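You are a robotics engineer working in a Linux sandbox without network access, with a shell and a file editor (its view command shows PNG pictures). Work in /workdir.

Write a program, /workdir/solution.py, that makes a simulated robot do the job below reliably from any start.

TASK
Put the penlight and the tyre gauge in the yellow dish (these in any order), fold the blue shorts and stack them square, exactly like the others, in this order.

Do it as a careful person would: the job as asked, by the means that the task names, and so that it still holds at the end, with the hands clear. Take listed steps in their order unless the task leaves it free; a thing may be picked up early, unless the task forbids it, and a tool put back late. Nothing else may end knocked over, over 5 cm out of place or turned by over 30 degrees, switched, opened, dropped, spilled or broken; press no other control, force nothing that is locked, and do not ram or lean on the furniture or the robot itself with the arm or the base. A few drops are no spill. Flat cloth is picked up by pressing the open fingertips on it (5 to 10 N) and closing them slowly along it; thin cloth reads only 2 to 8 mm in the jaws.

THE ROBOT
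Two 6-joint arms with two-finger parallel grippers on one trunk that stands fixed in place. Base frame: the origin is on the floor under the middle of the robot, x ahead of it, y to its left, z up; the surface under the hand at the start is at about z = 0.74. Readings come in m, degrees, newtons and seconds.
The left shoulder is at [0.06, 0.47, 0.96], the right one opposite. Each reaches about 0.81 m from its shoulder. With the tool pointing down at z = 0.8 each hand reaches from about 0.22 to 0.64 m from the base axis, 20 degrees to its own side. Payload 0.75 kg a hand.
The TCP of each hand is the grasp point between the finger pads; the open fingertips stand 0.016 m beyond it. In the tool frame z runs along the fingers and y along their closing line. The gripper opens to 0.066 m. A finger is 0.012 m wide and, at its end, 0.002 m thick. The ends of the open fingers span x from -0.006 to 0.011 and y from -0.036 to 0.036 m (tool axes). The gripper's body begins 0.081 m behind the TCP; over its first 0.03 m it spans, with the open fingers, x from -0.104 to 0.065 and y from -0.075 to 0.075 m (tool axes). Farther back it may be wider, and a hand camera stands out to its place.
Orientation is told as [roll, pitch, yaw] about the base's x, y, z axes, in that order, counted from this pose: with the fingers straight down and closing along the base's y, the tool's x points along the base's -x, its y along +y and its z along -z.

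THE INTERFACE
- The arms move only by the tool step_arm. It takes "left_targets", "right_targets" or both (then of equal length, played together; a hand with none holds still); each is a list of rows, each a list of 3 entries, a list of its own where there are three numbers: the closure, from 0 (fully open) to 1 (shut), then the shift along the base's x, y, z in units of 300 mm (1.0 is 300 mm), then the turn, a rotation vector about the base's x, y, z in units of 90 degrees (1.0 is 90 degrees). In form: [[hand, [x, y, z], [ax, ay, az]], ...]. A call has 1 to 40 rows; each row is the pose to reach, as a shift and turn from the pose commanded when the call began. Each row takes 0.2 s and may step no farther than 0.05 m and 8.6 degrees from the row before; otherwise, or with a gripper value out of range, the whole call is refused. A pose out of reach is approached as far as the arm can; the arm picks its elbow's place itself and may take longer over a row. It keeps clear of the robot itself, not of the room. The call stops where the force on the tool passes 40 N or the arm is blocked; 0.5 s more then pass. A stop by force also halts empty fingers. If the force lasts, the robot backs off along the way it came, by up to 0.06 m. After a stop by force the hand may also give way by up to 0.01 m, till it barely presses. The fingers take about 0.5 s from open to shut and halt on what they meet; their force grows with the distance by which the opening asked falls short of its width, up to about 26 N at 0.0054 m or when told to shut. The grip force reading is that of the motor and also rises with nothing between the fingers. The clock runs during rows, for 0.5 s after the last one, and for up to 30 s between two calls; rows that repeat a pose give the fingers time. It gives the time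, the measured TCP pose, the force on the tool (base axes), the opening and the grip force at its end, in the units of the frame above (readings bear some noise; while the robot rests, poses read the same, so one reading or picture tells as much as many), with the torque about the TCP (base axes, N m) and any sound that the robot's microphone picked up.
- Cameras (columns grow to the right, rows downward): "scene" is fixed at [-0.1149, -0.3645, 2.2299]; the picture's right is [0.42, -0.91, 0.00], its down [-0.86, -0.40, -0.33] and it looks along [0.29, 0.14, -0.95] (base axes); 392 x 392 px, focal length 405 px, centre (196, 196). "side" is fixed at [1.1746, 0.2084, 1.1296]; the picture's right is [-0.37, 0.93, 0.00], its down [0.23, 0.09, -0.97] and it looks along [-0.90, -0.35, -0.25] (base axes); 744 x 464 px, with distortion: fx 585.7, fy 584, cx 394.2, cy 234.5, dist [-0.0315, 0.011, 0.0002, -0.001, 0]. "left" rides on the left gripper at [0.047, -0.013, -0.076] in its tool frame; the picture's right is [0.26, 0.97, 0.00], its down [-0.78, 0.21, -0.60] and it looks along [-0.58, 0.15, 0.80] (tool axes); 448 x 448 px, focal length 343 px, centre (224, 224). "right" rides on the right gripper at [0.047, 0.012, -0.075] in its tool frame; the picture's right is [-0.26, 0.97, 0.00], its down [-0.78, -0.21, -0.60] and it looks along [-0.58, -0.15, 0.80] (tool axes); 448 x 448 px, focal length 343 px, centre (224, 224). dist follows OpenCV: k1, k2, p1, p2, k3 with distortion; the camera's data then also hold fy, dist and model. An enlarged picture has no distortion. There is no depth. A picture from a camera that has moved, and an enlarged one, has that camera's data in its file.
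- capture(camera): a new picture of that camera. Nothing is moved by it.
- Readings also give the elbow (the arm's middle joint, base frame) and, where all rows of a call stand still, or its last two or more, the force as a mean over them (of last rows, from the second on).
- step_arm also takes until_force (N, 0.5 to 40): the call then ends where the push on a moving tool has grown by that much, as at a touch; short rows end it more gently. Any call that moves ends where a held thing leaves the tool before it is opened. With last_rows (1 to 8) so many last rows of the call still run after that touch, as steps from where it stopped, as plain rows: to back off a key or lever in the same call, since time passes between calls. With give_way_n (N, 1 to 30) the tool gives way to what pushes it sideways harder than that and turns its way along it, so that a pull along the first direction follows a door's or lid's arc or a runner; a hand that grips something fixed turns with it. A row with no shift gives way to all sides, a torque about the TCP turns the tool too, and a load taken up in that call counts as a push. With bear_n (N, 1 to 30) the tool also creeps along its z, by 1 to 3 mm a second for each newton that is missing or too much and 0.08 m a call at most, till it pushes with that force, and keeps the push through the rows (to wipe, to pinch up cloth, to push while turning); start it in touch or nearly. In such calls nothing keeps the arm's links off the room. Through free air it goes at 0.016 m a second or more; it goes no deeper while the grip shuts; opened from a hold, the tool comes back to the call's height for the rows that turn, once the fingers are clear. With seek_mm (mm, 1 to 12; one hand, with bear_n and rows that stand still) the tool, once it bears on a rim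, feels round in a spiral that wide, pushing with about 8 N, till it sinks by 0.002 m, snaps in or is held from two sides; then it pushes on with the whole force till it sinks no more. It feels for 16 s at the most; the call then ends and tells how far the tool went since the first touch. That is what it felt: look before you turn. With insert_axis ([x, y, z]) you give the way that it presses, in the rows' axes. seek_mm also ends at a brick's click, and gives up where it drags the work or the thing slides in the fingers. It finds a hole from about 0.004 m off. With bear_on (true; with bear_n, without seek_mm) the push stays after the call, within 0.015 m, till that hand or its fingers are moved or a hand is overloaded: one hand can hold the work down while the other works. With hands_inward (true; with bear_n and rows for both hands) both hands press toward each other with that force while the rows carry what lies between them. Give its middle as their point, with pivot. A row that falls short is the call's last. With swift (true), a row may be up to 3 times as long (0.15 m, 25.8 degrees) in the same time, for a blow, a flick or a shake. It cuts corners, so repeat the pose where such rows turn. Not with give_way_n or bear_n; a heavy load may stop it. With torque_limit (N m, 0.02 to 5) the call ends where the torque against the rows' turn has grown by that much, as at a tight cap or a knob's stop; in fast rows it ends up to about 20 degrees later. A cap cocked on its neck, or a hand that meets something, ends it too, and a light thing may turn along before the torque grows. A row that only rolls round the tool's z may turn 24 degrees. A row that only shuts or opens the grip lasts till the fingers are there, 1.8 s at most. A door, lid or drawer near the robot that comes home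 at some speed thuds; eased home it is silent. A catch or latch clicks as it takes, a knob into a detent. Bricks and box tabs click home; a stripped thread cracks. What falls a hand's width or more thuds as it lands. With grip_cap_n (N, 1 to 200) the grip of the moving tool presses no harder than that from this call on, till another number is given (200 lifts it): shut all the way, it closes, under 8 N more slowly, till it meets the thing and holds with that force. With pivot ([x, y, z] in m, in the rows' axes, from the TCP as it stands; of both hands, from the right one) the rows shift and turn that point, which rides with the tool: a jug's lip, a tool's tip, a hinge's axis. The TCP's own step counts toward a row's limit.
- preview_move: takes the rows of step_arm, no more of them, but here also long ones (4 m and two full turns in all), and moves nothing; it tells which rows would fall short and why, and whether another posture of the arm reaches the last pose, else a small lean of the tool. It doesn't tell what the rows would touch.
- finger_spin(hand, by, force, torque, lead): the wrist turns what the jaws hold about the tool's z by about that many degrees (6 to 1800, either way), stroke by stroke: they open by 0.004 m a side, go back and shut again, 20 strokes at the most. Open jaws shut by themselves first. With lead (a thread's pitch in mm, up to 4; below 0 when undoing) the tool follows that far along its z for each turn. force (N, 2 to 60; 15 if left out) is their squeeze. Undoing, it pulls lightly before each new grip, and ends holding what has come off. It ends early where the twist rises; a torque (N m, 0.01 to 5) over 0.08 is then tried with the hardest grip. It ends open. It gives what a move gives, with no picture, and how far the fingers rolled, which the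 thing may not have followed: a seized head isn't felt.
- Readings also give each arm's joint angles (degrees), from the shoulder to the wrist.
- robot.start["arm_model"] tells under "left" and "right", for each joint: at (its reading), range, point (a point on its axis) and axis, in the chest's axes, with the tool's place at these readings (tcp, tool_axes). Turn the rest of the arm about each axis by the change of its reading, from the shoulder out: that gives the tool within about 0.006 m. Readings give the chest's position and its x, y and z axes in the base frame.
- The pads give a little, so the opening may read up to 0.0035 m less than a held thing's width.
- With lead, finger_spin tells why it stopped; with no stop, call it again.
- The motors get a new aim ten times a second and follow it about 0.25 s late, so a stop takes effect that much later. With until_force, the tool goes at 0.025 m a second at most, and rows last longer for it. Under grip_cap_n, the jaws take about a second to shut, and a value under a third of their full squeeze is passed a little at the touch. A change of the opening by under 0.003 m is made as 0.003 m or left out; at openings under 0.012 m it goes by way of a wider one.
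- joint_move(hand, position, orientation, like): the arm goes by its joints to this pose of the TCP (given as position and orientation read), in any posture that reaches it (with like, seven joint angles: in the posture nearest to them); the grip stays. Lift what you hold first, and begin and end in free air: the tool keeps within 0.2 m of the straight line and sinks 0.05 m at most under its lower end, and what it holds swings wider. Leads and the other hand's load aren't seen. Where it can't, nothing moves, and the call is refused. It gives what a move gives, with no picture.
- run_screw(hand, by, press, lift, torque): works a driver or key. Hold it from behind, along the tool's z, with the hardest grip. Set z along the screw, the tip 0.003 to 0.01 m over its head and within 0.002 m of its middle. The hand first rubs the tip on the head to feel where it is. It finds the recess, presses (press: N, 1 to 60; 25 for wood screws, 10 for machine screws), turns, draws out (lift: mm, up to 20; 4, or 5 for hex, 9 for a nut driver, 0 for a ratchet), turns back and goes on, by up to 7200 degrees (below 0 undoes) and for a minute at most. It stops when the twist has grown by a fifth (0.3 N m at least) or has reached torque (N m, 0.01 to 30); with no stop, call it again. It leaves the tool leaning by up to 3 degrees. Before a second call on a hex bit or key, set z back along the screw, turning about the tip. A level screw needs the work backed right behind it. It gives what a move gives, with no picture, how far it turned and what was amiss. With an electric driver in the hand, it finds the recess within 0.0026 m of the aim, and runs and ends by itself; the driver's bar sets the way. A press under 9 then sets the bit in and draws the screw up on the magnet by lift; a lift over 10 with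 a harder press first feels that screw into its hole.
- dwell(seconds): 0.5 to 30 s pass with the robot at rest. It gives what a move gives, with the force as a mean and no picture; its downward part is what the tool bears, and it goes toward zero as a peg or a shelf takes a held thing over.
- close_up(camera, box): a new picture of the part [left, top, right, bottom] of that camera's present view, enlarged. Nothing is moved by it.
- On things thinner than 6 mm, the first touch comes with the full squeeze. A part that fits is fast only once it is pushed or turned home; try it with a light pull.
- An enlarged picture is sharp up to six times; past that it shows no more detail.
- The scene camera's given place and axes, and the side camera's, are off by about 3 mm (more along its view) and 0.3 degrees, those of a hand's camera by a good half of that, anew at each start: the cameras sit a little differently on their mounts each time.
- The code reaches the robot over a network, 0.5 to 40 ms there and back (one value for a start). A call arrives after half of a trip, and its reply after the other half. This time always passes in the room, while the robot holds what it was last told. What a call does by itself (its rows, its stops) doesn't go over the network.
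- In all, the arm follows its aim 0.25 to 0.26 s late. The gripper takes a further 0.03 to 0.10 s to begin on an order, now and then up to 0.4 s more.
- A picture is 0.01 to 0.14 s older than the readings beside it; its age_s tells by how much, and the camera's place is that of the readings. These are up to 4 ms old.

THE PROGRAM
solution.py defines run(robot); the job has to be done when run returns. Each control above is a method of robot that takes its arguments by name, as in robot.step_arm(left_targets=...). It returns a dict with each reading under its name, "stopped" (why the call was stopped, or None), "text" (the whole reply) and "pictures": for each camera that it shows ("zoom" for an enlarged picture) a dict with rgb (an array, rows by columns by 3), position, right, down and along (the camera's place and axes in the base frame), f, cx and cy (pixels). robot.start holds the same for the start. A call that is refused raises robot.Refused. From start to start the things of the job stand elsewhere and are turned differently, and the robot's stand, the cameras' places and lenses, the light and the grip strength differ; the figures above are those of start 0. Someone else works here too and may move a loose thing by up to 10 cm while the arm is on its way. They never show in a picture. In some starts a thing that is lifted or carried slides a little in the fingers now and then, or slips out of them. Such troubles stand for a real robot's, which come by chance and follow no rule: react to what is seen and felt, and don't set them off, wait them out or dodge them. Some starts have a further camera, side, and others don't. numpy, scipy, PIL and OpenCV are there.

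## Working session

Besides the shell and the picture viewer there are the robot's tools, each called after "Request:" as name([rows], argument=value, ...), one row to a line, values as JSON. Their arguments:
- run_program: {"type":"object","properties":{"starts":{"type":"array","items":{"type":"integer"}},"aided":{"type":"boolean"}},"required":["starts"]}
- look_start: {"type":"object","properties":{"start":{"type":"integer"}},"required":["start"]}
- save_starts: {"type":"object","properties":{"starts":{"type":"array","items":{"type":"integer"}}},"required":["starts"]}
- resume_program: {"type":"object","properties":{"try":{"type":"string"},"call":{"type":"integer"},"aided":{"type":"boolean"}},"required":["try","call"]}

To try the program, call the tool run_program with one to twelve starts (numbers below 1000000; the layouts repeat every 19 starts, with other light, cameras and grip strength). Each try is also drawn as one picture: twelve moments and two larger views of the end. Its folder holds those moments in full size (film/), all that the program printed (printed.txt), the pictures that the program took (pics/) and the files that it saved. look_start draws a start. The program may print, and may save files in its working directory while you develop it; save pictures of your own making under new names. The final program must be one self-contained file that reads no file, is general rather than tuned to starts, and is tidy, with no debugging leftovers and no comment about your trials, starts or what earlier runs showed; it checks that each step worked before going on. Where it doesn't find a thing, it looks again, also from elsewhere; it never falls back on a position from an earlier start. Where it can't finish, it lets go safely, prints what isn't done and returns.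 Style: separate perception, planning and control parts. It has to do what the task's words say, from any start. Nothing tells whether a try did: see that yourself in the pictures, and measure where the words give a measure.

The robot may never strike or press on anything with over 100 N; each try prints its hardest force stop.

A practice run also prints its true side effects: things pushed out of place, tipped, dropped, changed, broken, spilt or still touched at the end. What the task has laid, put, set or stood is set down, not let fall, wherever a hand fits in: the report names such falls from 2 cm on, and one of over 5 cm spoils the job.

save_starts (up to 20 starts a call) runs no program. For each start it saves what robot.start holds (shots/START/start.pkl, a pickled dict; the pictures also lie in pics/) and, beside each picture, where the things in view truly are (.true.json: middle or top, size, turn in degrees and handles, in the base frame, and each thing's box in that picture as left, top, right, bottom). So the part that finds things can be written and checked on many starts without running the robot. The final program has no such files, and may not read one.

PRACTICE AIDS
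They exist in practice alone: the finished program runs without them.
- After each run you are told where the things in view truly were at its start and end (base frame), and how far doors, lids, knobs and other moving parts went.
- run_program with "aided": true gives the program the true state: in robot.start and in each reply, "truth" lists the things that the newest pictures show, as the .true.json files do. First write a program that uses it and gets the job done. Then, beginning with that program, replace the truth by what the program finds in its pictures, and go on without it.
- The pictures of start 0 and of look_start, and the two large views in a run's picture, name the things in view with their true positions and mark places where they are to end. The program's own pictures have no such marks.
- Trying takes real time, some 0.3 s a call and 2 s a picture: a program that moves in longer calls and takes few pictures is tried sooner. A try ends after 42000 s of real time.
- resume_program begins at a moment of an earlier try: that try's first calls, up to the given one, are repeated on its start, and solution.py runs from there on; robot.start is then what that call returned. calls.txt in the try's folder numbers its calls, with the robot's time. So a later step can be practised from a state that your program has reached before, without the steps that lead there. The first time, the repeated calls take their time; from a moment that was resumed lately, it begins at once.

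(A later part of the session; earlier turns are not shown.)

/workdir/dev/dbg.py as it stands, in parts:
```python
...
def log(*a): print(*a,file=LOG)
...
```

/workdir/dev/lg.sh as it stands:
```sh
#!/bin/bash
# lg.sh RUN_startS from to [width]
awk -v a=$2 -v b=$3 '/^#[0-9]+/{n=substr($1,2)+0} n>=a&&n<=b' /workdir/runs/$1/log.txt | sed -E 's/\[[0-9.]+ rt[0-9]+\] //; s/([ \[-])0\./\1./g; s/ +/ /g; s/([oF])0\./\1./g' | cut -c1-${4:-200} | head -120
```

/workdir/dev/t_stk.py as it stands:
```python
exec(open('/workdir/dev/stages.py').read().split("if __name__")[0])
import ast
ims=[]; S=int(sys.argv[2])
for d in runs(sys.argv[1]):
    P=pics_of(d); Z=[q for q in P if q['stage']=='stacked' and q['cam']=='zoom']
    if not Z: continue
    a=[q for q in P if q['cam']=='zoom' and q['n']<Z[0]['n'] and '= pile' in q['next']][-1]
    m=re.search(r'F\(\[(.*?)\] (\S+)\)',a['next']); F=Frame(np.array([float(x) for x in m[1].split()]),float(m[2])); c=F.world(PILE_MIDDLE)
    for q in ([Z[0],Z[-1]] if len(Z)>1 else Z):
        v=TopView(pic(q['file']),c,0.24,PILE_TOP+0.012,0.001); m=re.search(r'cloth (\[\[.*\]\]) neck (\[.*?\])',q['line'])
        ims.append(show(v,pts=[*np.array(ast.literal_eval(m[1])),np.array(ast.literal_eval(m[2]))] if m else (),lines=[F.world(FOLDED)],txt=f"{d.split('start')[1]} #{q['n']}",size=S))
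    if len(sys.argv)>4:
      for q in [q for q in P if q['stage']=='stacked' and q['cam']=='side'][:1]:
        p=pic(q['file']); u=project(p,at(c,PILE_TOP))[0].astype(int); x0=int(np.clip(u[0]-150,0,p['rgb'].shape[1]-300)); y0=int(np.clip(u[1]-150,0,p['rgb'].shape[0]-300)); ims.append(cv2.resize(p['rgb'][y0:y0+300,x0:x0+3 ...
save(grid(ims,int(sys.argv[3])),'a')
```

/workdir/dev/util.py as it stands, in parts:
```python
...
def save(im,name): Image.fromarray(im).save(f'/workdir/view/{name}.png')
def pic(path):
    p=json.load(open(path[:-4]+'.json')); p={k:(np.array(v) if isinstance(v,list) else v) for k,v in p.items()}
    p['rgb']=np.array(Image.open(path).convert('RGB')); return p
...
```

View /workdir/view/a.png

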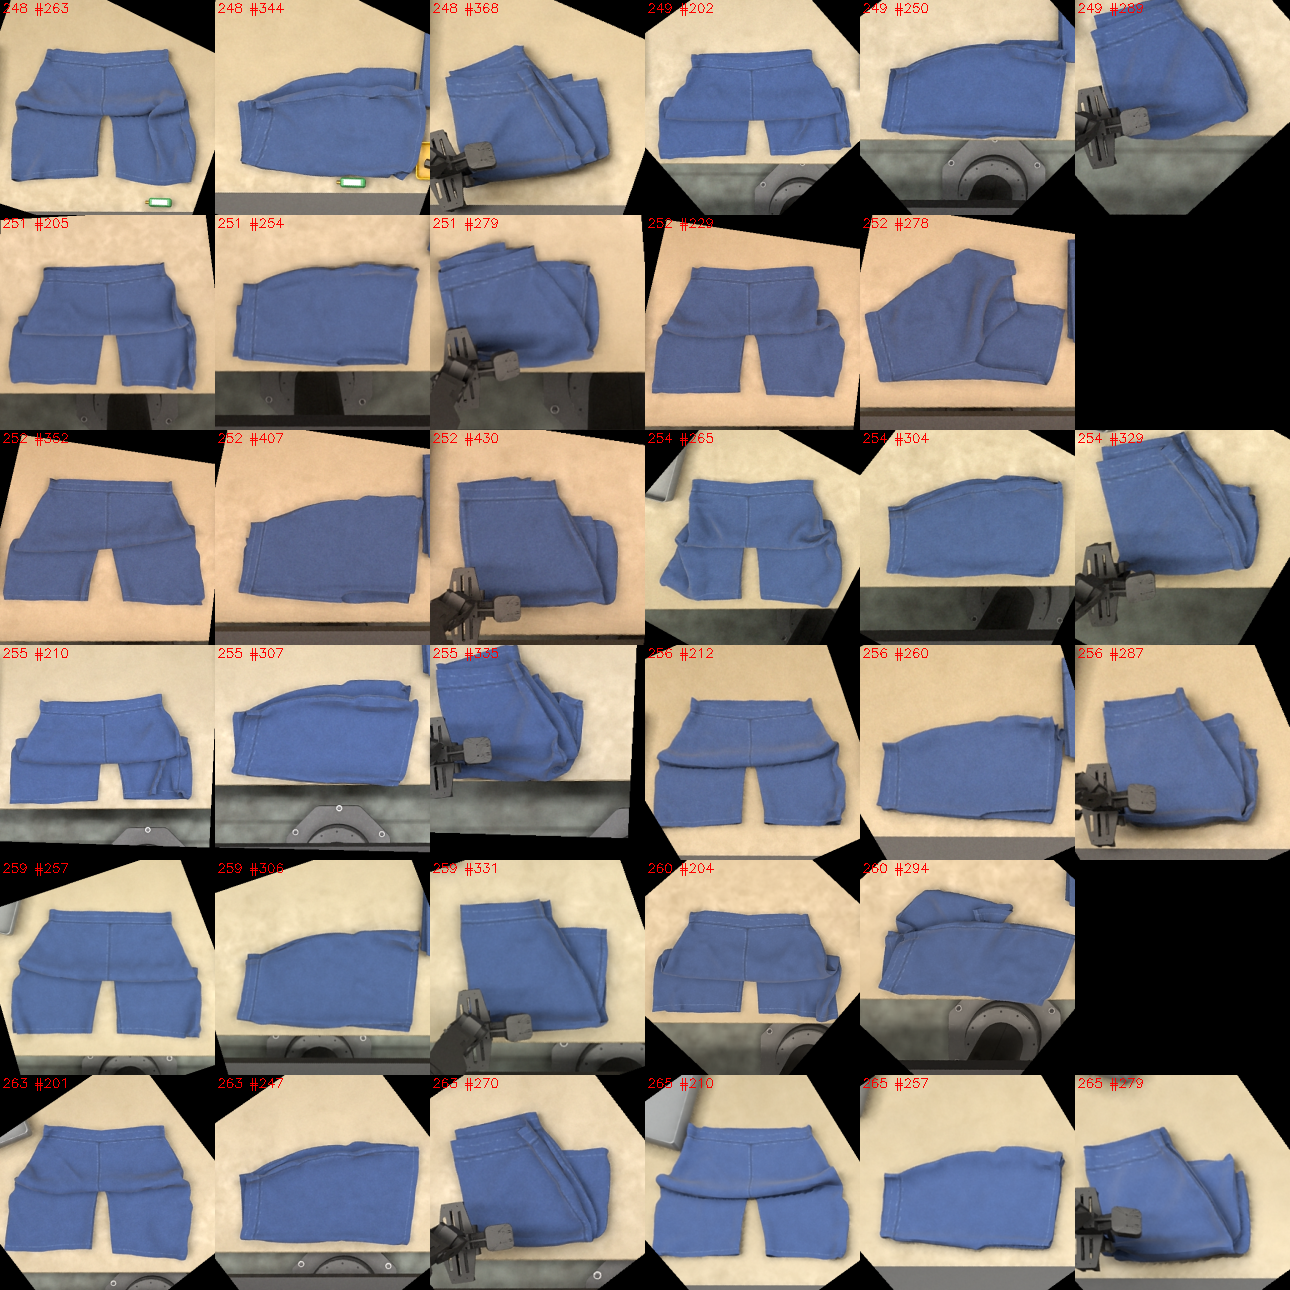

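View /workdir/runs/038_start263/film.png

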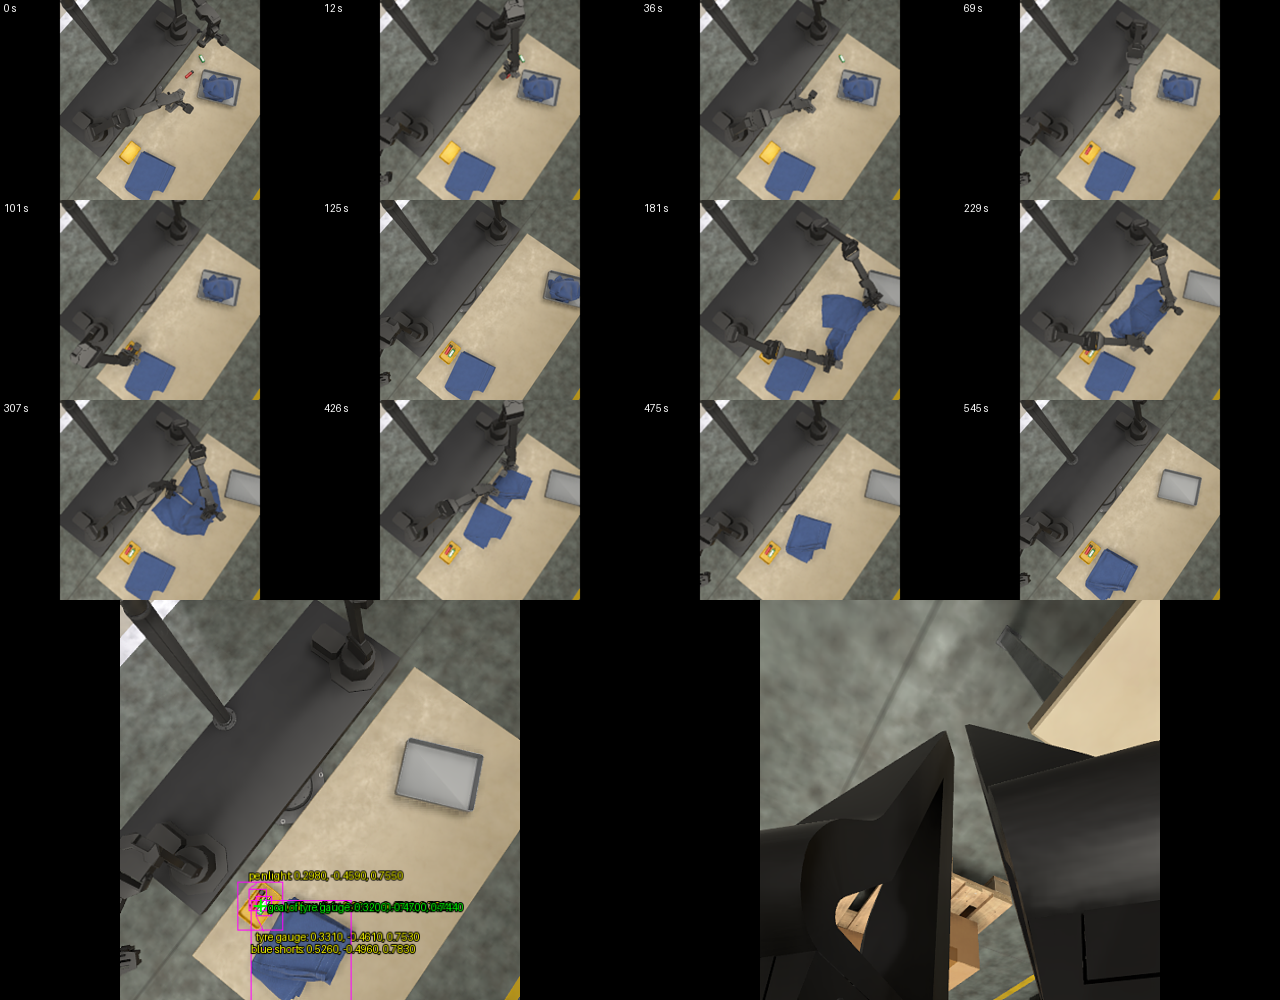

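```bash
cd /workdir; python3 dev/t_stk.py 038 330 4; grep -h -B2 "meet the robot's body" runs/0*/log.txt | grep -E "^#" | cut -c1-150 | awk '{k=$4" "$7" "$8; if(!(k in s)){s[k]=1; print}}' | head -50; echo; grep -h "push<put_in_dish" runs/0[0-2]*/log.txt runs/03[0-7]*/log.txt | cut -c1-150 | head
```

```text
#21 [46.8 rt376] sweep<U1 | l [0.237 0.241 0.791] e[27 -9 21] F[ 0 -9  2] o0.003 g33 y-20 t19 | r [ 0.228 -0.085  0.791] e[18  4 21] F[ 1 10  0] o0.00
#39 [73.2 rt575] travel<hover | l [0.22  0.084 0.797] e[ 1 10 -3] F[ 1 -1  2] o0.0455 g0 y-3 t2
#40 [74.3 rt585] press<pinch | l [0.218 0.082 0.763] e[-1 14 11] F[-1  3  1] o0.0455 g0 y-3 t2
#41 [75.0 rt591] press<pinch | l [0.218 0.081 0.763] e[0 0 7] F[-1  3  2] o0.0455 g0 y-3 t2
#53 [89.5 rt707] sweep<U2 | l [0.258 0.308 0.789] e[23 -6 21] F[0 0 2] o0.0 g26 y-90 t17 | r [ 0.25  -0.158  0.783] e[15 -5 15] F[0 1 1] o0.0022 g33 y
#20 [44.0 rt383] sweep<U1 | l [0.269 0.146 0.78 ] e[ 9 -5 10] F[ 3 -9  5] o0.0039 g33 y-20 t20 | r [ 0.263 -0.188  0.782] e[ 3  3 12] F[2 8 1] o0.0028
#26 [57.5 rt473] sweep<U1 | l [0.267 0.137 0.773] e[ 7 -3  3] F[ 1 -7  0] o0.0024 g24 y-20 t20 | r [ 0.262 -0.175  0.784] e[ 2  4 14] F[2 7 0] o0.0031
#20 [42.8 rt391] sweep<U1 | l [0.237 0.24  0.791] e[27 -8 21] F[ 0 -7  1] o0.0035 g34 y-20 t19 | r [ 0.228 -0.084  0.792] e[18  3 22] F[1 8 1] o0.0027
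#21 [44.2 rt405] release<U1 | l [0.237 0.246 0.788] e[-1  6 -3] F[2 0 3] o0.0452 g0 y-20 t18 | r [ 0.23 -0.09  0.79] e[ 2 -5 -2] F[1 0 1] o0.0449 g0 y
#22 [45.0 rt411] release<U1 | l [0.236 0.248 0.788] e[ 18   6 -80] F[ 5 -3 -1] o0.0456 g0 y-19 t18 | r [ 0.22  -0.096  0.815] e[ 10  -9 -54] F[ 1  2 -
#25 [51.0 rt470] travel<hover | l [0.215 0.078 0.803] e[-1  1  3] F[ 0 -1  1] o0.0456 g0 y-3 t0
#26 [52.1 rt481] press<pinch | l [0.216 0.077 0.767] e[-2  1 14] F[1 1 4] o0.0456 g0 y-4 t0
#31 [56.6 rt516] gather<pinch | l [0.213 0.085 0.767] e[ -4   8 -18] F[-1  0  0] o0.0 g26 y-3 t2
#32 [57.5 rt521] U2<main | l [0.206 0.086 0.78 ] e[  -4    8 -120] F[ 9 -4 -6] o0.0 g26 y-1 t2
#52 close_up scene cloth [[0.461, -0.246, 0.784], [0.463, -0.158, 0.787], [0.265, -0.137, 0.745], [0.475, 0.073, 0.753]] neck [0.357, 0.003, 0.743] op
#53 [93.0 rt729] travel<hover | r [ 0.143 -0.211  0.852] e[-3 -2 48] F[ 0 -3 -1] o0.0511 g0 y110 t1
#54 [93.7 rt730] press<pinch | r [ 0.143 -0.211  0.852] e[-3 -2 94] F[ 0 -3  1] o0.0511 g0 y110 t1
#58 [96.9 rt732] gather<pinch | r [ 0.143 -0.21   0.851] e[ 0  0 -1] F[ 0 -2  0] o0.0 g24 y111 t1
#47 [55.2 rt53] lower<lay_in | r [ 0.247 -0.518  0.769] e[ 1  0 14] F[1 0 2] o0.023 g27 y90 t2
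#16 [12.2 rt13] hover<pick_up | l [0.207 0.1   0.819] e[ 9 19  2] F[0 4 0] o0.052 g0 y-23 t0
#20 [15.1 rt15] lower<pick_up | l [0.234 0.061 0.764] e[-1 -4  3] F[ 0 -2  2] o0.052 g0 y-24 t1
#21 [15.8 rt16] lower<pick_up | l [0.234 0.062 0.763] e[ 1 -7  6] F[ 0 -1  1] o0.052 g0 y-24 t1
#45 [55.2 rt55] lower<pick_up | r [ 0.242 -0.071  0.761] e[ 2 -3 11] F[0 1 2] o0.0518 g0 y87 t2
#141 [168.8 rt176] lower<pick_up | r [ 0.254 -0.612  0.79 ] e[ 1 -1  9] F[ 1 -1  2] o0.0518 g0 y-104 t4
#142 [170.4 rt178] lower<pick_up | r [ 0.261 -0.618  0.78 ] e[ 9 -7 34] F[0 0 6] o0.0522 g1 y-104 t5
#225 [278.8 rt298] lay_in<put_in_dish | r [ 0.216 -0.039  0.778] e[ 23  -5 -23] F[  9   9 -15] o0.0213 g31 y89 t4
#226 [279.5 rt299] lower<lay_in | r [ 0.214 -0.039  0.794] e[-2 -1 -1] F[ 3  1 -8] o0.022 g31 y89 t4
#227 [280.4 rt300] lower<lay_in | r [ 0.211 -0.033  0.797] e[-7  4 37] F[ 2  0 -6] o0.022 g31 y90 t2
#45 [54.5 rt48] lower<pick_up | r [ 0.222 -0.029  0.808] e[  2 -24  25] F[-2 -4  1] o0.052 g0 y86 t2
#56 [69.0 rt59] lower<pick_up | r [ 0.221 -0.033  0.813] e[  0 -23  26] F[-1 -5  1] o0.0518 g0 y86 t0
#69 [85.0 rt71] lower<pick_up | r [ 0.223 -0.029  0.808] e[ 3 -4  4] F[-1 -4  1] o0.0516 g0 y86 t0
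#100 [127.8 rt105] lower<pick_up | r [ 0.224 -0.031  0.807] e[  4 -26  17] F[-2 -5  1] o0.0536 g0 y90 t0
#13 [12.1 rt12] lower<pick_up | l [0.247 0.443 0.759] e[-1 -1  4] F[0 0 1] o0.0516 g0 y-69 t11
#14 [12.8 rt12] lower<pick_up | l [0.247 0.444 0.757] e[ 2 -1  5] F[-1  0  2] o0.0516 g0 y-69 t11
#78 [93.7 rt84] lower<pick_up | l [0.243 0.365 0.762] e[ 3 -2 10] F[1 0 1] o0.0528 g0 y61 t15
#133 [166.9 rt618] lay_flat<take_centre_line | l [0.261 0.106 0.785] e[ 4 -7 15] F[ 1 -8  1] o0.0021 g33 y-20 t20 | r [ 0.267 -0.208  0.784] e[10  6 1
#122 [143.1 rt555] lay_flat<take_centre_line | l [0.266 0.117 0.783] e[11 -7 13] F[ 0 -8  1] o0.0038 g30 y-21 t20 | r [ 0.259 -0.188  0.786] e[ 4  6 1
#146 capture scene cloth [[0.524, 0.202, 0.905], [0.531, -0.171, 0.873], [0.429, -0.175, 1.213], [0.431, 0.143, 1.225]] neck [0.458, -0.026, 1.21] ope
#147 [183.5 rt907] lay_flat<take_centre_line | l [0.267 0.119 0.779] e[12 -4  9] F[  1 -12   2] o0.0032 g33 y-20 t19 | r [ 0.267 -0.179  0.778] e[12 1
#171 capture scene cloth [[0.484, 0.192, 0.946], [0.494, -0.187, 0.885], [0.447, -0.181, 1.211], [0.453, 0.125, 1.19]] neck [0.456, -0.057, 1.201] ope
#172 [224.4 rt1240] lay_flat<take_centre_line | l [0.267 0.123 0.777] e[12  1  7] F[  2 -14   2] o0.0038 g33 y-20 t20 | r [ 0.265 -0.182  0.78 ] e[10 
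#173 [225.3 rt1252] release<lay_flat | l [0.266 0.136 0.769] e[ 0 13 -8] F[ 0 -1  2] o0.0452 g1 y-20 t20 | r [ 0.265 -0.193  0.777] e[  0 -11  -3] F[0
#174 [226.0 rt1261] withdraw<release | l [0.266 0.136 0.769] e[ 20  10 -84] F[ 0 -1  2] o0.0452 g0 y-20 t19 | r [ 0.256 -0.197  0.806] e[ 11 -13 -51] 
#182 [217.8 rt648] lay_flat<take_centre_line | l [0.268 0.101 0.782] e[13 -6 12] F[ 3 -6  6] o0.0026 g33 y-20 t20 | r [ 0.264 -0.2    0.784] e[ 9  7 1
#46 [58.4 rt47] hover<pick_up | r [ 0.225 -0.182  0.856] e[ 25 -21  29] F[ 3  4 -2] o0.0518 g0 y44 t36
#52 [67.4 rt53] hover<pick_up | r [ 0.2   -0.164  0.85 ] e[ 1 -3 22] F[-1 -3  2] o0.0518 g0 y46 t35
#54 [68.2 rt54] lower<pick_up | r [ 0.201 -0.164  0.849] e[-11 -20  61] F[-2 -4  1] o0.0518 g0 y46 t35
#65 [82.2 rt63] hover<pick_up | r [ 0.201 -0.161  0.848] e[ 2  0 21] F[-2 -4  0] o0.0515 g0 y47 t36
#67 [82.9 rt64] lower<pick_up | r [ 0.202 -0.161  0.848] e[-10 -17  60] F[-2 -3  1] o0.0515 g0 y47 t36
#69 [84.4 rt65] lower<pick_up | r [ 0.203 -0.158  0.844] e[-2 -1  0] F[-2 -4  1] o0.0515 g0 y47 t36

#59 [64.2 rt91] push<put_in_dish | l [0.264 0.356 0.759] e[-5  2  6] F[-3  2  1] o0.0078 g0 y-33 t25
#60 [64.9 rt107] push<put_in_dish | l [0.27  0.354 0.76 ] e[-6  1  6] F[-4  2  2] o0.0078 g0 y-33 t25
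#61 [65.6 rt136] push<put_in_dish | l [0.239 0.354 0.764] e[-2  2  0] F[ 2 -2 -2] o0.0078 g0 y-33 t26
#58 [59.0 rt71] push<put_in_dish | l [0.258 0.36  0.76 ] e[-6  2  6] F[-6  0 10] o0.0078 g0 y-32 t20
#59 [59.8 rt83] push<put_in_dish | l [0.271 0.356 0.76 ] e[-5  2  6] F[-4  1  2] o0.0082 g0 y-33 t20
#60 [60.5 rt98] push<put_in_dish | l [0.239 0.358 0.764] e[-2  4  0] F[ 4 -1 -3] o0.0082 g0 y-33 t21
#15 [13.2 rt36] push<put_in_dish | l [0.265 0.443 0.759] e[-3 -1  3] F[-3  1  3] o0.0077 g0 y-9 t25
#16 [14.0 rt42] push<put_in_dish | l [0.272 0.443 0.76 ] e[-3  0  3] F[-3  0  2] o0.0077 g0 y-9 t25
#17 [14.7 rt48] push<put_in_dish | l [0.239 0.445 0.766] e[ 0  2 -2] F[ 2  1 -1] o0.0077 g0 y-9 t26
#15 [10.4 rt33] push<put_in_dish | l [0.261 0.446 0.759] e[-4  0  3] F[-2  0  3] o0.0068 g0 y-7 t25
```

View /workdir/view/a.png

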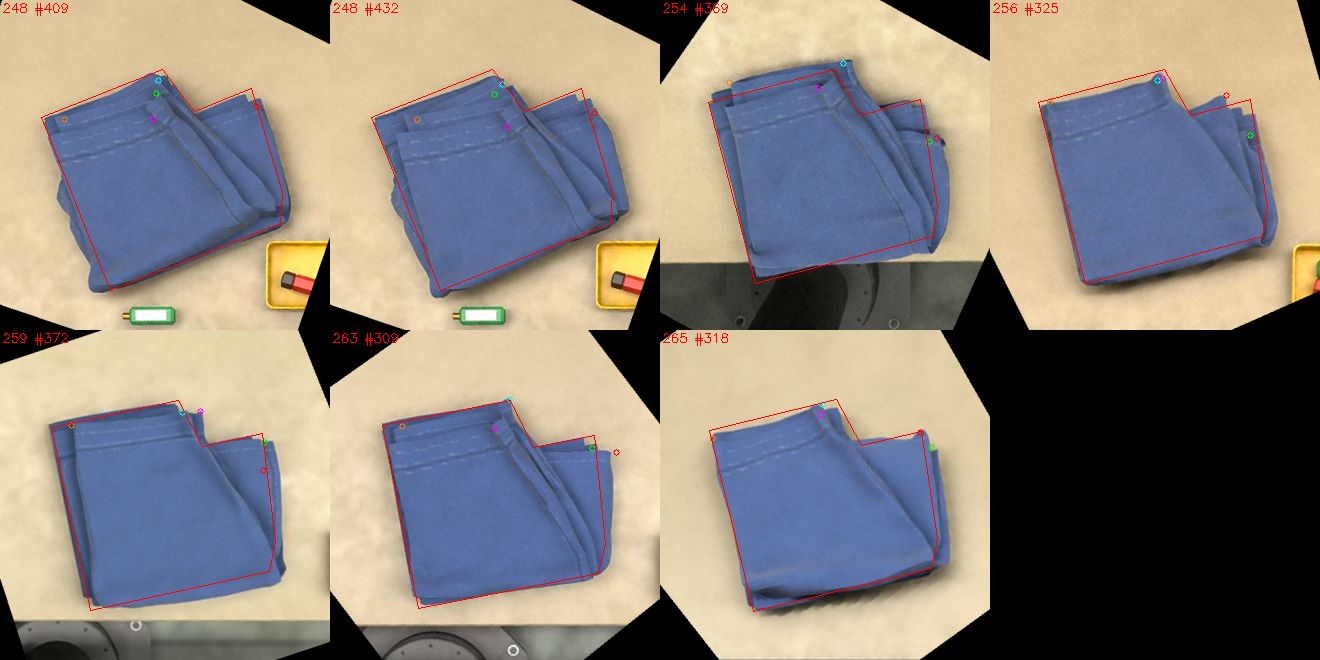

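```bash
cd /workdir; for f in $(grep -l "push<put_in_dish" runs/0*/log.txt | head -8); do echo $f; grep -B7 "push<put_in_dish" $f | grep -E "approach<push|lower<push|OOR" | head -7 | cut -c1-130; done; python3 - <<'E'
exec(open('/workdir/dev/lib.py').read())
p=pic('/workdir/start0/pics/000_side.png'); from util import project as pj
im=p['rgb'].copy()
for z in (0.74,0.76,0.78,0.80,0.82):
    for y in (-0.3,-0.1,0.3):
        u=pj(p,(0.17,y,z)); cv2.circle(im,(int(u[0]),int(u[1])),1,(255,0,0),-1)
save(cv2.resize(im[200:400,250:650],None,fx=2.5,fy=2.5),'b')
E
```

```text
runs/028_start113/log.txt
#55 [60.0 rt70] approach<push | l [0.206 0.355 0.847] e[0 0 7] F[1 0 3] o0.0078 g0 y-33 t24
#56 [60.7 rt71] lower<push | l [0.206 0.354 0.822] e[ 0 -1  8] F[1 1 1] o0.0078 g0 y-33 t24
#57 [62.2 rt72] lower<push | l [0.205 0.355 0.764] e[-1 -1  7] F[ 1 -1  2] o0.0078 g0 y-33 t24
#58 [62.9 rt72] lower<push | l [0.204 0.356 0.76 ] e[-3  1  7] F[-1  0  2] o0.0078 g0 y-33 t24
runs/034_start189/log.txt
#54 [54.8 rt55] approach<push | l [0.214 0.357 0.849] e[1 1 8] F[2 0 2] o0.0082 g0 y-32 t19
#55 [55.6 rt56] lower<push | l [0.212 0.356 0.822] e[1 1 9] F[ 0 -1  1] o0.0082 g0 y-32 t19
#56 [57.1 rt57] lower<push | l [0.213 0.355 0.764] e[2 0 7] F[1 0 2] o0.0082 g0 y-33 t19
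#57 [57.9 rt57] lower<push | l [0.212 0.355 0.762] e[ 1 -1  8] F[ 1 -1  5] o0.0078 g0 y-33 t19
runs/035_start199/log.txt
#11 [9.1 rt11] approach<push | l [0.212 0.442 0.845] e[1 0 4] F[1 0 1] o0.0077 g0 y-8 t24
#12 [9.8 rt12] lower<push | l [0.21  0.442 0.821] e[ 0 -1  5] F[1 0 2] o0.0077 g0 y-9 t24
#13 [11.4 rt13] lower<push | l [0.211 0.441 0.765] e[ 0 -2  4] F[ 1 -1  1] o0.0077 g0 y-9 t24
#14 [12.1 rt14] lower<push | l [0.21  0.443 0.76 ] e[-1 -1  4] F[0 0 2] o0.0077 g0 y-9 t24
runs/036_start218/log.txt
#11 [6.2 rt9] approach<push | l [0.217 0.448 0.845] e[2 3 5] F[1 0 1] o0.0068 g0 y-7 t24
#12 [7.0 rt10] lower<push | l [0.215 0.445 0.822] e[2 2 6] F[1 0 1] o0.0068 g0 y-7 t24
#13 [8.5 rt11] lower<push | l [0.215 0.444 0.764] e[1 0 4] F[ 0 -2  2] o0.0068 g0 y-7 t24
#14 [9.3 rt16] lower<push | l [0.215 0.444 0.76 ] e[2 0 3] F[ 0 -1  2] o0.0068 g0 y-7 t24
runs/036_start227/log.txt
#60 [60.8 rt65] approach<push | l [0.212 0.372 0.849] e[0 1 7] F[1 0 2] o0.0074 g0 y-29 t19
#61 [61.6 rt66] lower<push | l [0.212 0.371 0.822] e[1 0 8] F[2 0 2] o0.0074 g0 y-29 t19
#62 [63.1 rt67] lower<push | l [0.211 0.371 0.765] e[1 0 7] F[ 2 -2  1] o0.0074 g0 y-29 t19
#63 [63.8 rt68] lower<push | l [0.211 0.371 0.761] e[1 0 7] F[2 0 2] o0.0074 g0 y-29 t19
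runs/037_start234/log.txt
#11 [9.2 rt9] approach<push | l [0.214 0.431 0.847] e[0 1 6] F[1 1 3] o0.0073 g0 y-12 t24
#12 [9.9 rt9] lower<push | l [0.214 0.431 0.821] e[1 3 6] F[ 1 -1  1] o0.0073 g0 y-12 t24
#13 [11.5 rt10] lower<push | l [0.213 0.429 0.767] e[0 1 8] F[-1 -1 16] o0.007 g0 y-12 t24
#14 [12.2 rt11] lower<push | l [0.212 0.428 0.767] e[0 1 4] F[-1  0  1] o0.0073 g0 y-13 t24
runs/037_start246/log.txt
#60 [64.0 rt60] approach<push | l [0.214 0.363 0.85 ] e[2 1 9] F[2 0 1] o0.0067 g0 y-31 t20
#61 [64.8 rt60] lower<push | l [0.213 0.363 0.822] e[ 2  1 10] F[1 0 2] o0.0067 g0 y-31 t20
#62 [66.3 rt61] lower<push | l [0.212 0.362 0.765] e[2 0 9] F[2 0 1] o0.0067 g0 y-31 t20
#63 [67.1 rt62] lower<push | l [0.212 0.363 0.761] e[2 0 8] F[ 2 -1  2] o0.0067 g0 y-31 t20
runs/038_start248/log.txt
    >> right hand OOR: row 1 (row 1: the arm would meet the robot's body; short by 0.023 m and 0.0 degrees)
#95 [107.8 rt122] lower<push | r [ 0.195 -0.08   0.841] e[-1 -3 78] F[-1 -2  0] o0.0079 g0 y67 t41
    >> right hand OOR: row 1 (row 1: the arm would meet the robot's body; short by 0.011 m and 0.0 degrees)
#96 [108.6 rt122] lower<push | r [ 0.195 -0.08   0.841] e[-1 -3 17] F[ 0 -2  2] o0.0079 g0 y67 t41
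    >> right hand OOR: row 1 (row 1: the arm would meet the robot's body; short by 0.007 m and 0.0 degrees)
    >> right hand OOR: row 1 (row 1: the arm would meet the robot's body; short by 0.028 m and 0.0 degrees)
#107 [124.3 rt136] lower<push | r [ 0.195 -0.08   0.846] e[ 0 -1 83] F[0 1 2] o0.0079 g0 y68 t40
```

View /workdir/view/b.png

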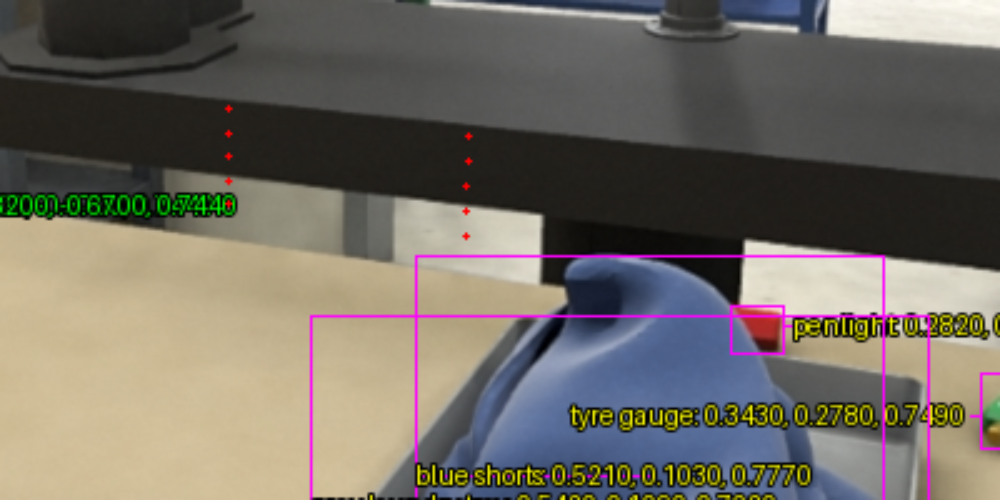

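```bash
cd /workdir; dev/lg.sh 038_start249 248 290 210; python3 dev/t_seq.py 380 4 038_start249:250:289 038_start255:307:335 038_start251:254:279 038_start254:304:329
```

```text
#248 withdraw<release | l [.366 .215 .834] e[ -6 5 -17] F[ 1 0 -2] o.0455 g0 y84 t3 | r [ .365 -.216 .844] e[-7 -5 -6] F[ 1 0 -1] o.045 g0 y97 t4
STAGE halved 
#249 park<look_at_shorts | l [.109 .73 .992] e[-1 0 -8] F[-1 1 -3] o.0455 g0 y45 t1 | r [ .11 -.73 1.003] e[0 0 3] F[ 0 -1 -3] o.045 g0 y-45 t3
#250 close_up scene cloth [[.6, -.234, .767], [.564, -.236, .784], [.521, .198, .79], [.525, .223, .757]] neck [.364, .251, .748] open .47 top .796
 = measure_strip (F([.353 .234] -93.5), .006)
 = cross_fold (0.257, .090)
#251 hover<take_cross_fold | l [ .35 -.006 .819] e[-1 6 10] F[0 4 2] o.066 g0 y-9 t44 | r [ .54 -.046 .819] e[ 0 -3 7] F[0 0 2] o.066 g0 y7 t28
#252 press<pinch | l [ .354 -.017 .772] e[ 3 -1 26] F[-2 6 17] o.066 g0 y-10 t46 | r [ .542 -.042 .765] e[ 3 -1 21] F[-5 -5 13] o.066 g0 y7 t29
#253 _bear<press | r [ .545 -.039 .764] e[ 5 2 29] F[-6 -5 17] o.066 g0 y8 t30
#254 _bear<press | l [ .355 -.018 .772] e[ 4 -2 29] F[-4 5 17] o.066 g0 y-10 t46
#255 _bear<press | r [ .546 -.038 .765] e[ 6 3 33] F[-3 -2 16] o.066 g0 y8 t30
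#256 _bear<press | r [ .547 -.037 .765] e[ 7 3 37] F[-6 -4 20] o.066 g0 y8 t31
#257 _roll_level<press | l [ .35 -.013 .77 ] e[ 2 0 27] F[-3 5 15] o.066 g0 y-11 t46 | r [ .54 -.04 .764] e[ 5 4 36] F[-5 -5 18] o.066 g0 y8 t30
#258 _roll_level<press | l [ .351 -.014 .768] e[ 3 -1 26] F[-2 5 14] o.066 g0 y-12 t46 | r [ .54 -.04 .765] e[ 6 4 38] F[-6 -6 18] o.0655 g0 y7 t30
#259 _roll_level<press | l [ .349 -.012 .768] e[ 2 1 26] F[-9 13 18] o.0648 g0 y-11 t46 | r [ .538 -.041 .764] e[ 4 5 37] F[-7 -6 19] o.0658 g0 y8 t30
#260 shut<pinch | l [ .353 -.015 .769] e[ 6 -2 27] F[-1 4 13] o.0025 g4 y-12 t46 | r [ .539 -.038 .764] e[ 6 8 37] F[-5 -4 18] o.0078 g27 y8 t31
#261 shut<pinch | l [ .353 -.015 .769] e[ 6 -3 27] F[-1 5 13] o.0019 g11 y-12 t46
#262 shut<pinch | l [ .353 -.016 .769] e[ 6 -3 27] F[ 0 -1 14] o.0016 g28 y-12 t46
#263 pinch<take_cross_fold | l [ .351 -.009 .811] e[ -2 7 -18] F[ 0 0 -2] o.0016 g28 y-13 t44 | r [ .532 -.046 .798] e[ -8 -8 -27] F[ 0 0 -2] o.0068 g24 y9 t26
#264 press<put_back | l [ .352 -.015 .769] e[ 0 3 15] F[-2 5 6] o.0016 g29 y-12 t45
#265 put_back<pinch | l [ .352 -.017 .769] e[ 0 2 15] F[-2 6 9] o.0649 g0 y-11 t45
#266 put_back<pinch | l [ .348 -.008 .795] e[ -2 5 -13] F[ 1 -5 -3] o.0659 g0 y-12 t44
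#267 press<pinch | l [ .364 -.023 .77 ] e[ 1 -4 25] F[-2 6 14] o.0659 g0 y-12 t46
#268 _bear<press | l [ .365 -.024 .77 ] e[ 2 -5 31] F[-4 5 18] o.066 g0 y-12 t46
#269 shut<pinch | l [ .369 -.025 .77 ] e[ 6 -5 32] F[-1 5 17] o.0063 g14 y-11 t47
#270 shut<pinch | l [ .369 -.025 .77 ] e[ 6 -6 32] F[ 1 1 14] o.0108 g2 y-12 t47
#271 shut<pinch | l [ .369 -.025 .77 ] e[ 6 -6 32] F[ 0 5 16] o.0063 g14 y-12 t47
#272 shut<pinch | l [ .369 -.026 .77 ] e[ 5 -7 32] F[ 1 3 14] o.0107 g1 y-12 t47
#273 shut<pinch | l [ .369 -.026 .77 ] e[ 5 -7 32] F[-1 3 16] o.0062 g14 y-12 t47
#274 pinch<take_cross_fold | l [ .366 -.018 .811] e[ -3 8 -19] F[ 0 0 -3] o.005 g29 y-13 t44
#275 stretch<stretch | l [ .362 -.017 .817] e[ 5 7 -13] F[ 3 -5 -3] o.005 g29 y-12 t44 | r [ .544 -.039 .826] e[-7 1 2] F[-7 -6 0] o.0067 g23 y8 t28
#276 stretch<stretch | l [ .358 -.013 .819] e[ 13 10 -10] F[ 9 -5 -3] o.005 g29 y-12 t45 | r [ .548 -.033 .824] e[-15 8 -1] F[-13 -6 0] o.0066 g24 y9 t27
#277 stretch<stretch | l [ .357 -.012 .819] e[ 8 11 -10] F[ 6 -1 -2] o.005 g29 y-12 t45 | r [ .547 -.035 .82 ] e[-12 6 -5] F[-2 4 0] o.0066 g23 y9 t27
 = span .21016988570249442 .191
#278 tug<pinch | l [ .367 -.02 .83 ] e[-2 6 0] F[0 4 0] o.005 g29 y-12 t45 | r [ .535 -.045 .802] e[ -4 -7 -22] F[ 6 7 -2] o.0065 g24 y8 t26
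#279 fold_across<fold | l [.55 .052 1.085] e[-1 -1 4] F[-4 3 -3] o.0043 g29 y-93 t39 | r [ .551 -.119 1.083] e[1 0 3] F[-5 -5 -5] o.0062 g22 y-73 t30
#280 stretch<stretch | l [.554 .059 1.065] e[ 4 -6 -15] F[ 5 -5 1] o.0043 g29 y-93 t38 | r [ .554 -.125 1.064] e[ 3 5 -16] F[5 6 1] o.0062 g22 y-73 t28
#281 stretch<stretch | l [.552 .066 1.06 ] e[ 1 -11 -21] F[ 6 -7 0] o.0044 g29 y-93 t37 | r [ .552 -.133 1.061] e[ 1 10 -19] F[ 6 10 0] o.006 g22 y-73 t28
#282 stretch<stretch | l [.552 .066 1.06 ] e[ 1 -7 -21] F[ 0 -2 -3] o.0044 g29 y-93 t37 | r [ .551 -.132 1.061] e[ 1 6 -19] F[ 0 2 -3] o.006 g22 y-73 t28
 = span .26 .198
#283 lay<fold_across | l [.699 .1 1.073] e[-1 -9 -2] F[ 2 -2 1] o.0042 g29 y-94 t64 | r [ .697 -.085 1.07 ] e[-3 4 -5] F[-6 -3 -3] o.006 g21 y-74 t69
#284 lay<fold_across | l [.347 .11 .772] e[-2 1 2] F[ 4 -8 0] o.0042 g29 y-93 t5 | r [ .346 -.091 .775] e[-3 -1 5] F[4 7 4] o.0062 g22 y-73 t1
#285 set_aside<stack | l [.368 .315 .777] e[-2 -4 7] F[ 4 -6 -1] o.0042 g29 y-88 t1 | r [.382 .118 .776] e[-6 -2 6] F[-3 0 1] o.0059 g21 y-69 t30
#286 release<set_aside | r [.385 .116 .775] e[-2 -3 5] F[0 1 0] o.0449 g0 y-69 t30
#287 withdraw<release | r [.372 .09 .823] e[ 0 -4 -19] F[ 3 5 -2] o.0449 g0 y-69 t28
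STAGE packed
#288 park<look_at_shorts | r [ .114 -.733 1.007] e[ 4 -3 7] F[ 0 -3 1] o.0449 g0 y-45 t2
#289 close_up scene cloth [[.549, .144, .742], [.509, .136, .749], [.607, .208, .779], [.612, .238, .746]] neck [.579, .379, .755] open .29 top .787
 = measure_pack (Box(F([.47 .214] 12.0) .288x0.284), .010)
SETBACK the shorts are not folded neatly
STAGE corner
STAGE retake
#290 leave_lying<take_corner_from_table | l [.368 .32 .777] e[-2 0 8] F[ 2 -2 -1] o.0042 g29 y-88 t1
```

View /workdir/view/a.png

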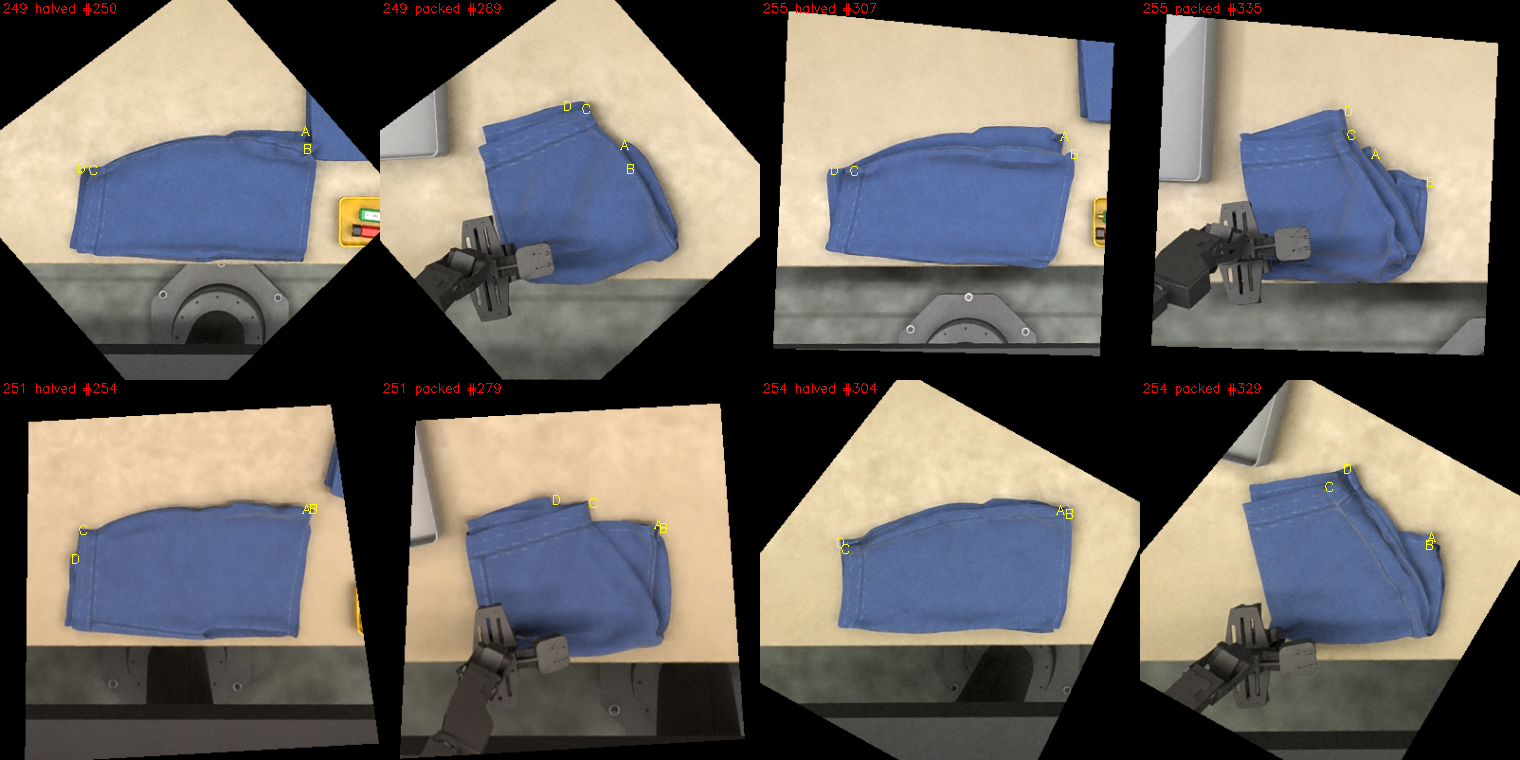

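```bash
cd /workdir; cat > dev/t_pk.py <<'E'
import glob,re,sys,numpy as np
NEAR={**{i:.185 for i in (1,3,5,6,9,11,18)},**{i:.235 for i in (0,12,14,16,17)},**{i:.285 for i in (4,7,10,15)},**{i:.335 for i in (2,8,13)}}
R=[]
for d in sorted(glob.glob('/workdir/runs/03[0-9]*')+glob.glob('/workdir/runs/04*')):
    try: L=open(d+'/log.txt').read().split('\n')
    except: continue
    s=int(d.split('start')[1]); st=cf=sp=lay=None
    for i,l in enumerate(L):
        if 'measure_strip' in l: st=l.split('strip')[1]
        if '= cross_fold' in l: cf=l.split('fold')[1]
        if '= span 0.26 ' in l: sp=l.split()[-1]
        if 'lay<fold_across' in l: lay=re.findall(r' o([\d.]+) g\d+ y(-?\d+)',l)
        if 'measure_pack' in l: R.append((NEAR[s%19],d[-12:].replace('_start',':'),st,cf,sp,lay,l.split('])')[-1].split(']')[-1]))
for r in sorted(R): print(*r)
E
python3 dev/t_pk.py | sed "s/[()'F,]//g; s/0\.\([0-9]\)/.\1/g"
```

```text
.185 031:119  [.316 .234] -117.8 .011  .266 .039 None None  -3.4 .321x.382 .013
.185 031:123  [.229 .188] -88.3 .012  .265 .050 None None  1.4 .315x.306 .013
.185 032:134  [.259 .213] -91.4 .005  .259 .050 None [.0051 -88 .0053 -87]  17.9 .275x.314 .007
.185 032:138  [.261 .221] -94.7 .004  .260 .035 None [.0046 -88 .0042 -88]  .9 .276x.312 .006
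.185 032:142  [.273 .225] -96.7 .003  .261 .015 None [.0045 -88 .0073 -88]  1.2 .287x.298 .008
.185 032:144  [.257 .242] -94.1 .004  .258 .074 None [.0043 -93 .0062 -88]  9.7 .277x.290 .008
.185 033:155  [.263 .242] -94.0 .004  .259 .050 .215 [.0043 -89 .0059 -88]  6.0 .294x.293 .007
.185 033:170  [.283 .244] -97.8 .005  .261 .015 .215 [.0064 -87 .0066 -87]  3.0 .264x.313 .010
.185 034:189  [.327 .298] -109.5 .009  .262 .000 .2 [.0058 -87 .0065 -82]  3.5 .283x.356 .017
.185 036:210  [.268 .259] -93.5 .004  .257 .085 .2 [.0065 -89 .0058 -84]  12.0 .256x.298 .012
.185 036:212  [.274 .247] -10.9 .004  .262 .003 .208 [.0055 -89 .0065 -89]  6.5 .281x.283 .007
.185 036:218  [.256 .245] -95.6 .007  .258 .068 .198 [.0047 -98 .0059 -88]  9.5 .275x.313 .012
.185 036:218  [.256 .245] -95.6 .007  .258 .068 .212 [.0047 -98 .0059 -88]  -2.0 .269x.346 .017
.185 036:218  [.304 .27 ] -105.8 .008  .259 .050 .211 [.0056 -87 .0062 -87]  12.0 .306x.325 .018
.185 036:227  [.266 .255] -95.0 .003  .259 .050 .202 [.0067 -88 .0067 -88]  4.0 .260x.316 .009
.185 037:239  [.264 .251] -94.5 .008  .257 .090 .182 [.0046 -101 .0067 -92]  8.5 .282x.289 .011
.185 037:246  [.274 .204] -96.1 .007  .257 .090 .2 [.0062 -86 .006 -85]  12.0 .274x.315 .008
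.185 038:248  [.268 .243] -97.9 .007  .262 .000 .219 [.0066 -89 .0053 -88]  11.0 .270x.309 .009
.185 038:252  [.267 .234] -95.8 .004  .262 .003 .218 [.0061 -89 .0054 -89]  2.0 .265x.318 .010
.185 038:256  [.267 .25 ] -96.1 .004  .259 .044 .206 [.0067 -88 .007 -88]  5.0 .281x.306 .007
.185 038:265  [.265 .248] -95.7 .004  .257 .090 .201 [.0059 -87 .0055 -87]  5.5 .270x.324 .009
.235 031:114  [.298 .241] -98.9 .012  .263 .085 None None  -7.9 .327x.295 .010
.235 032:145  [.27  .227] -92.4 .003  .257 .085 None [.0069 -89 .006 -88]  3.1 .283x.305 .006
.235 033:152  [.256 .23 ] -91.2 .003  .258 .074 .211 [.0059 -86 .007 -86]  .0 .254x.314 .007
.235 033:168  [.273 .216] -92.7 .005  .257 .085 .192 [.0062 -88 .0074 -88]  11.0 .281x.294 .008
.235 034:171  [.263 .238] -94.3 .004  .257 .090 .203 [.0054 -88 .0077 -87]  6.0 .266x.300 .009
.235 034:171  [.287 .283] -101.0 .005  .262 .000 .223 [.0061 -89 .0075 -84]  3.0 .255x.301 .008
.235 034:183  [.274 .224] -97.1 .003  .258 .068 .213 [.0053 -88 .0059 -88]  1.5 .296x.298 .008
.235 035:202  [.27  .254] -94.1 .007  .257 .090 .195 [.007 -95 .0083 -94]  7.5 .295x.281 .010
.235 035:207  [.263 .249] -95.8 .006  .257 .090 .19 [.0066 -103 .0059 -87]  5.5 .258x.306 .008
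.235 036:221  [.271 .247] -98.1 .003  .259 .050 .21 [.0063 -88 .0076 -88]  .0 .276x.318 .009
.235 037:228  [.264 .245] -91.4 .004  .257 .090 .202 [.0077 -89 .0072 -88]  7.0 .261x.307 .009
.235 037:242  [.264 .219] -92.0 .003  .257 .090 .208 [.0072 -87 .0039 -87]  2.0 .314x.343 .013
.235 037:242  [.271 .234] -97.0 .004  .259 .050 .209 [.0063 -87 .0063 -87]  5.5 .285x.311 .007
.235 037:245  [.251 .207] -94.9 .006  .260 .027 .212 [.0076 -88 .0039 -87]  .0 .290x.349 .009
.235 037:245  [.258 .225] -96.8 .006  .261 .009 .216 [.0059 -87 .007 -87]  3.5 .272x.307 .006
.235 038:259  [.273 .23 ] -94.3 .003  .257 .090 .2 [.0061 -89 .0072 -89]  2.5 .266x.297 .004
.235 038:263  [.264 .228] -9.9 .004  .257 .090 .203 [.0057 -88 .0071 -88]  6.5 .275x.316 .009
.285 032:140  [.3   .225] -9.6 .004  .257 .079 None [.0058 -88 .0065 -82]  11.0 .281x.315 .007
.285 032:140  [.3   .225] -9.6 .004  .257 .079 None [.0058 -88 .0065 -82]  6.7 .263x.329 .017
.285 033:156  [.292 .248] -92.9 .006  .257 .085 .18 [.0042 -87 .007 -82]  7.0 .257x.275 .016
.285 033:162  [.298 .24 ] -93.9 .003  .257 .085 .198 [.0036 -87 .0061 -81]  .0 .249x.342 .016
.285 033:167  [.295 .235] -92.0 .005  .257 .079 .199 [.0065 -89 .0059 -82]  7.0 .265x.312 .011
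.285 033:167  [.295 .235] -92.0 .005  .257 .079 .214 [.0065 -89 .0059 -82]  -2.0 .245x.312 .016
.285 034:178  [.312 .219] -92.7 .005  .257 .090 .192 [.0077 -89 .0082 -88]  7.0 .257x.298 .010
.285 034:186  [.305 .269] -99.1 .009  .261 .019 .205 [.005 -90 .0058 -79]  4.5 .288x.317 .010
.285 035:197  [.308 .256] -99.9 .008  .259 .058 .2 [.0083 -90 .0069 -90]  7.5 .280x.319 .014
.285 035:205  [.318 .266] -10.8 .008  .261 .019 .219 [.0042 -89 .0068 -78]  3.5 .281x.333 .010
.285 036:213  [.306 .259] -95.5 .006  .260 .038 .21 [.0061 -88 .0067 -73]  5.0 .265x.349 .012
.285 036:216  [.317 .229] -97.4 .004  .257 .088 .219 [.0078 -88 .0065 -87]  4.5 .280x.310 .006
.285 037:238  [.321 .25 ] -96.3 .004  .258 .072 .211 [.0058 -89 .0072 -78]  9.5 .264x.287 .010
.285 037:238  [.322 .238] -95.9 .006  .257 .090 .189 [.0061 -87 .009 -81]  6.0 .264x.303 .006
.285 037:243  [.322 .232] -96.7 .006  .260 .032 .206 [.0069 -88 .0061 -87]  .0 .272x.333 .012
.285 037:243  [.324 .231] -97.6 .005  .257 .090 .192 [.0054 -89 .006 -87]  7.0 .274x.307 .010
.285 038:251  [.32  .249] -94.2 .005  .257 .085 .185 [.0058 -88 .0065 -73]  .0 .252x.325 .012
.285 038:254  [.323 .22 ] -91.8 .005  .257 .090 .206 [.0058 -87 .006 -83]  1.0 .293x.304 .007
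.335 033:154  [.343 .214] -97.8 .011  .257 .085 .187 [.0053 -94 .0092 -92]  12.0 .302x.305 .013
.335 033:160  [.339 .223] -9.9 .004  .257 .085 .183 [.006 -88 .0068 -73]  11.5 .276x.257 .012
.335 034:179  [.353 .244] -9.4 .004  .257 .090 .205 [.0064 -89 .0046 -65]  .0 .251x.318 .014
.335 036:222  [.344 .239] -94.9 .005  .257 .090 .222 [.0041 -87 .0062 -71]  12.0 .271x.291 .010
.335 037:236  [.358 .242] -92.6 .006  .257 .090 .197 [.0066 -87 .0064 -68]  .0 .261x.333 .010
.335 038:249  [.353 .234] -93.5 .006  .257 .090 .198 [.0042 -93 .0062 -73]  12.0 .288x.284 .010
.335 038:255  [.36  .254] -95.4 .004  .258 .073 .205 [.0066 -88 .0068 -64]  1.0 .287x.284 .009
```

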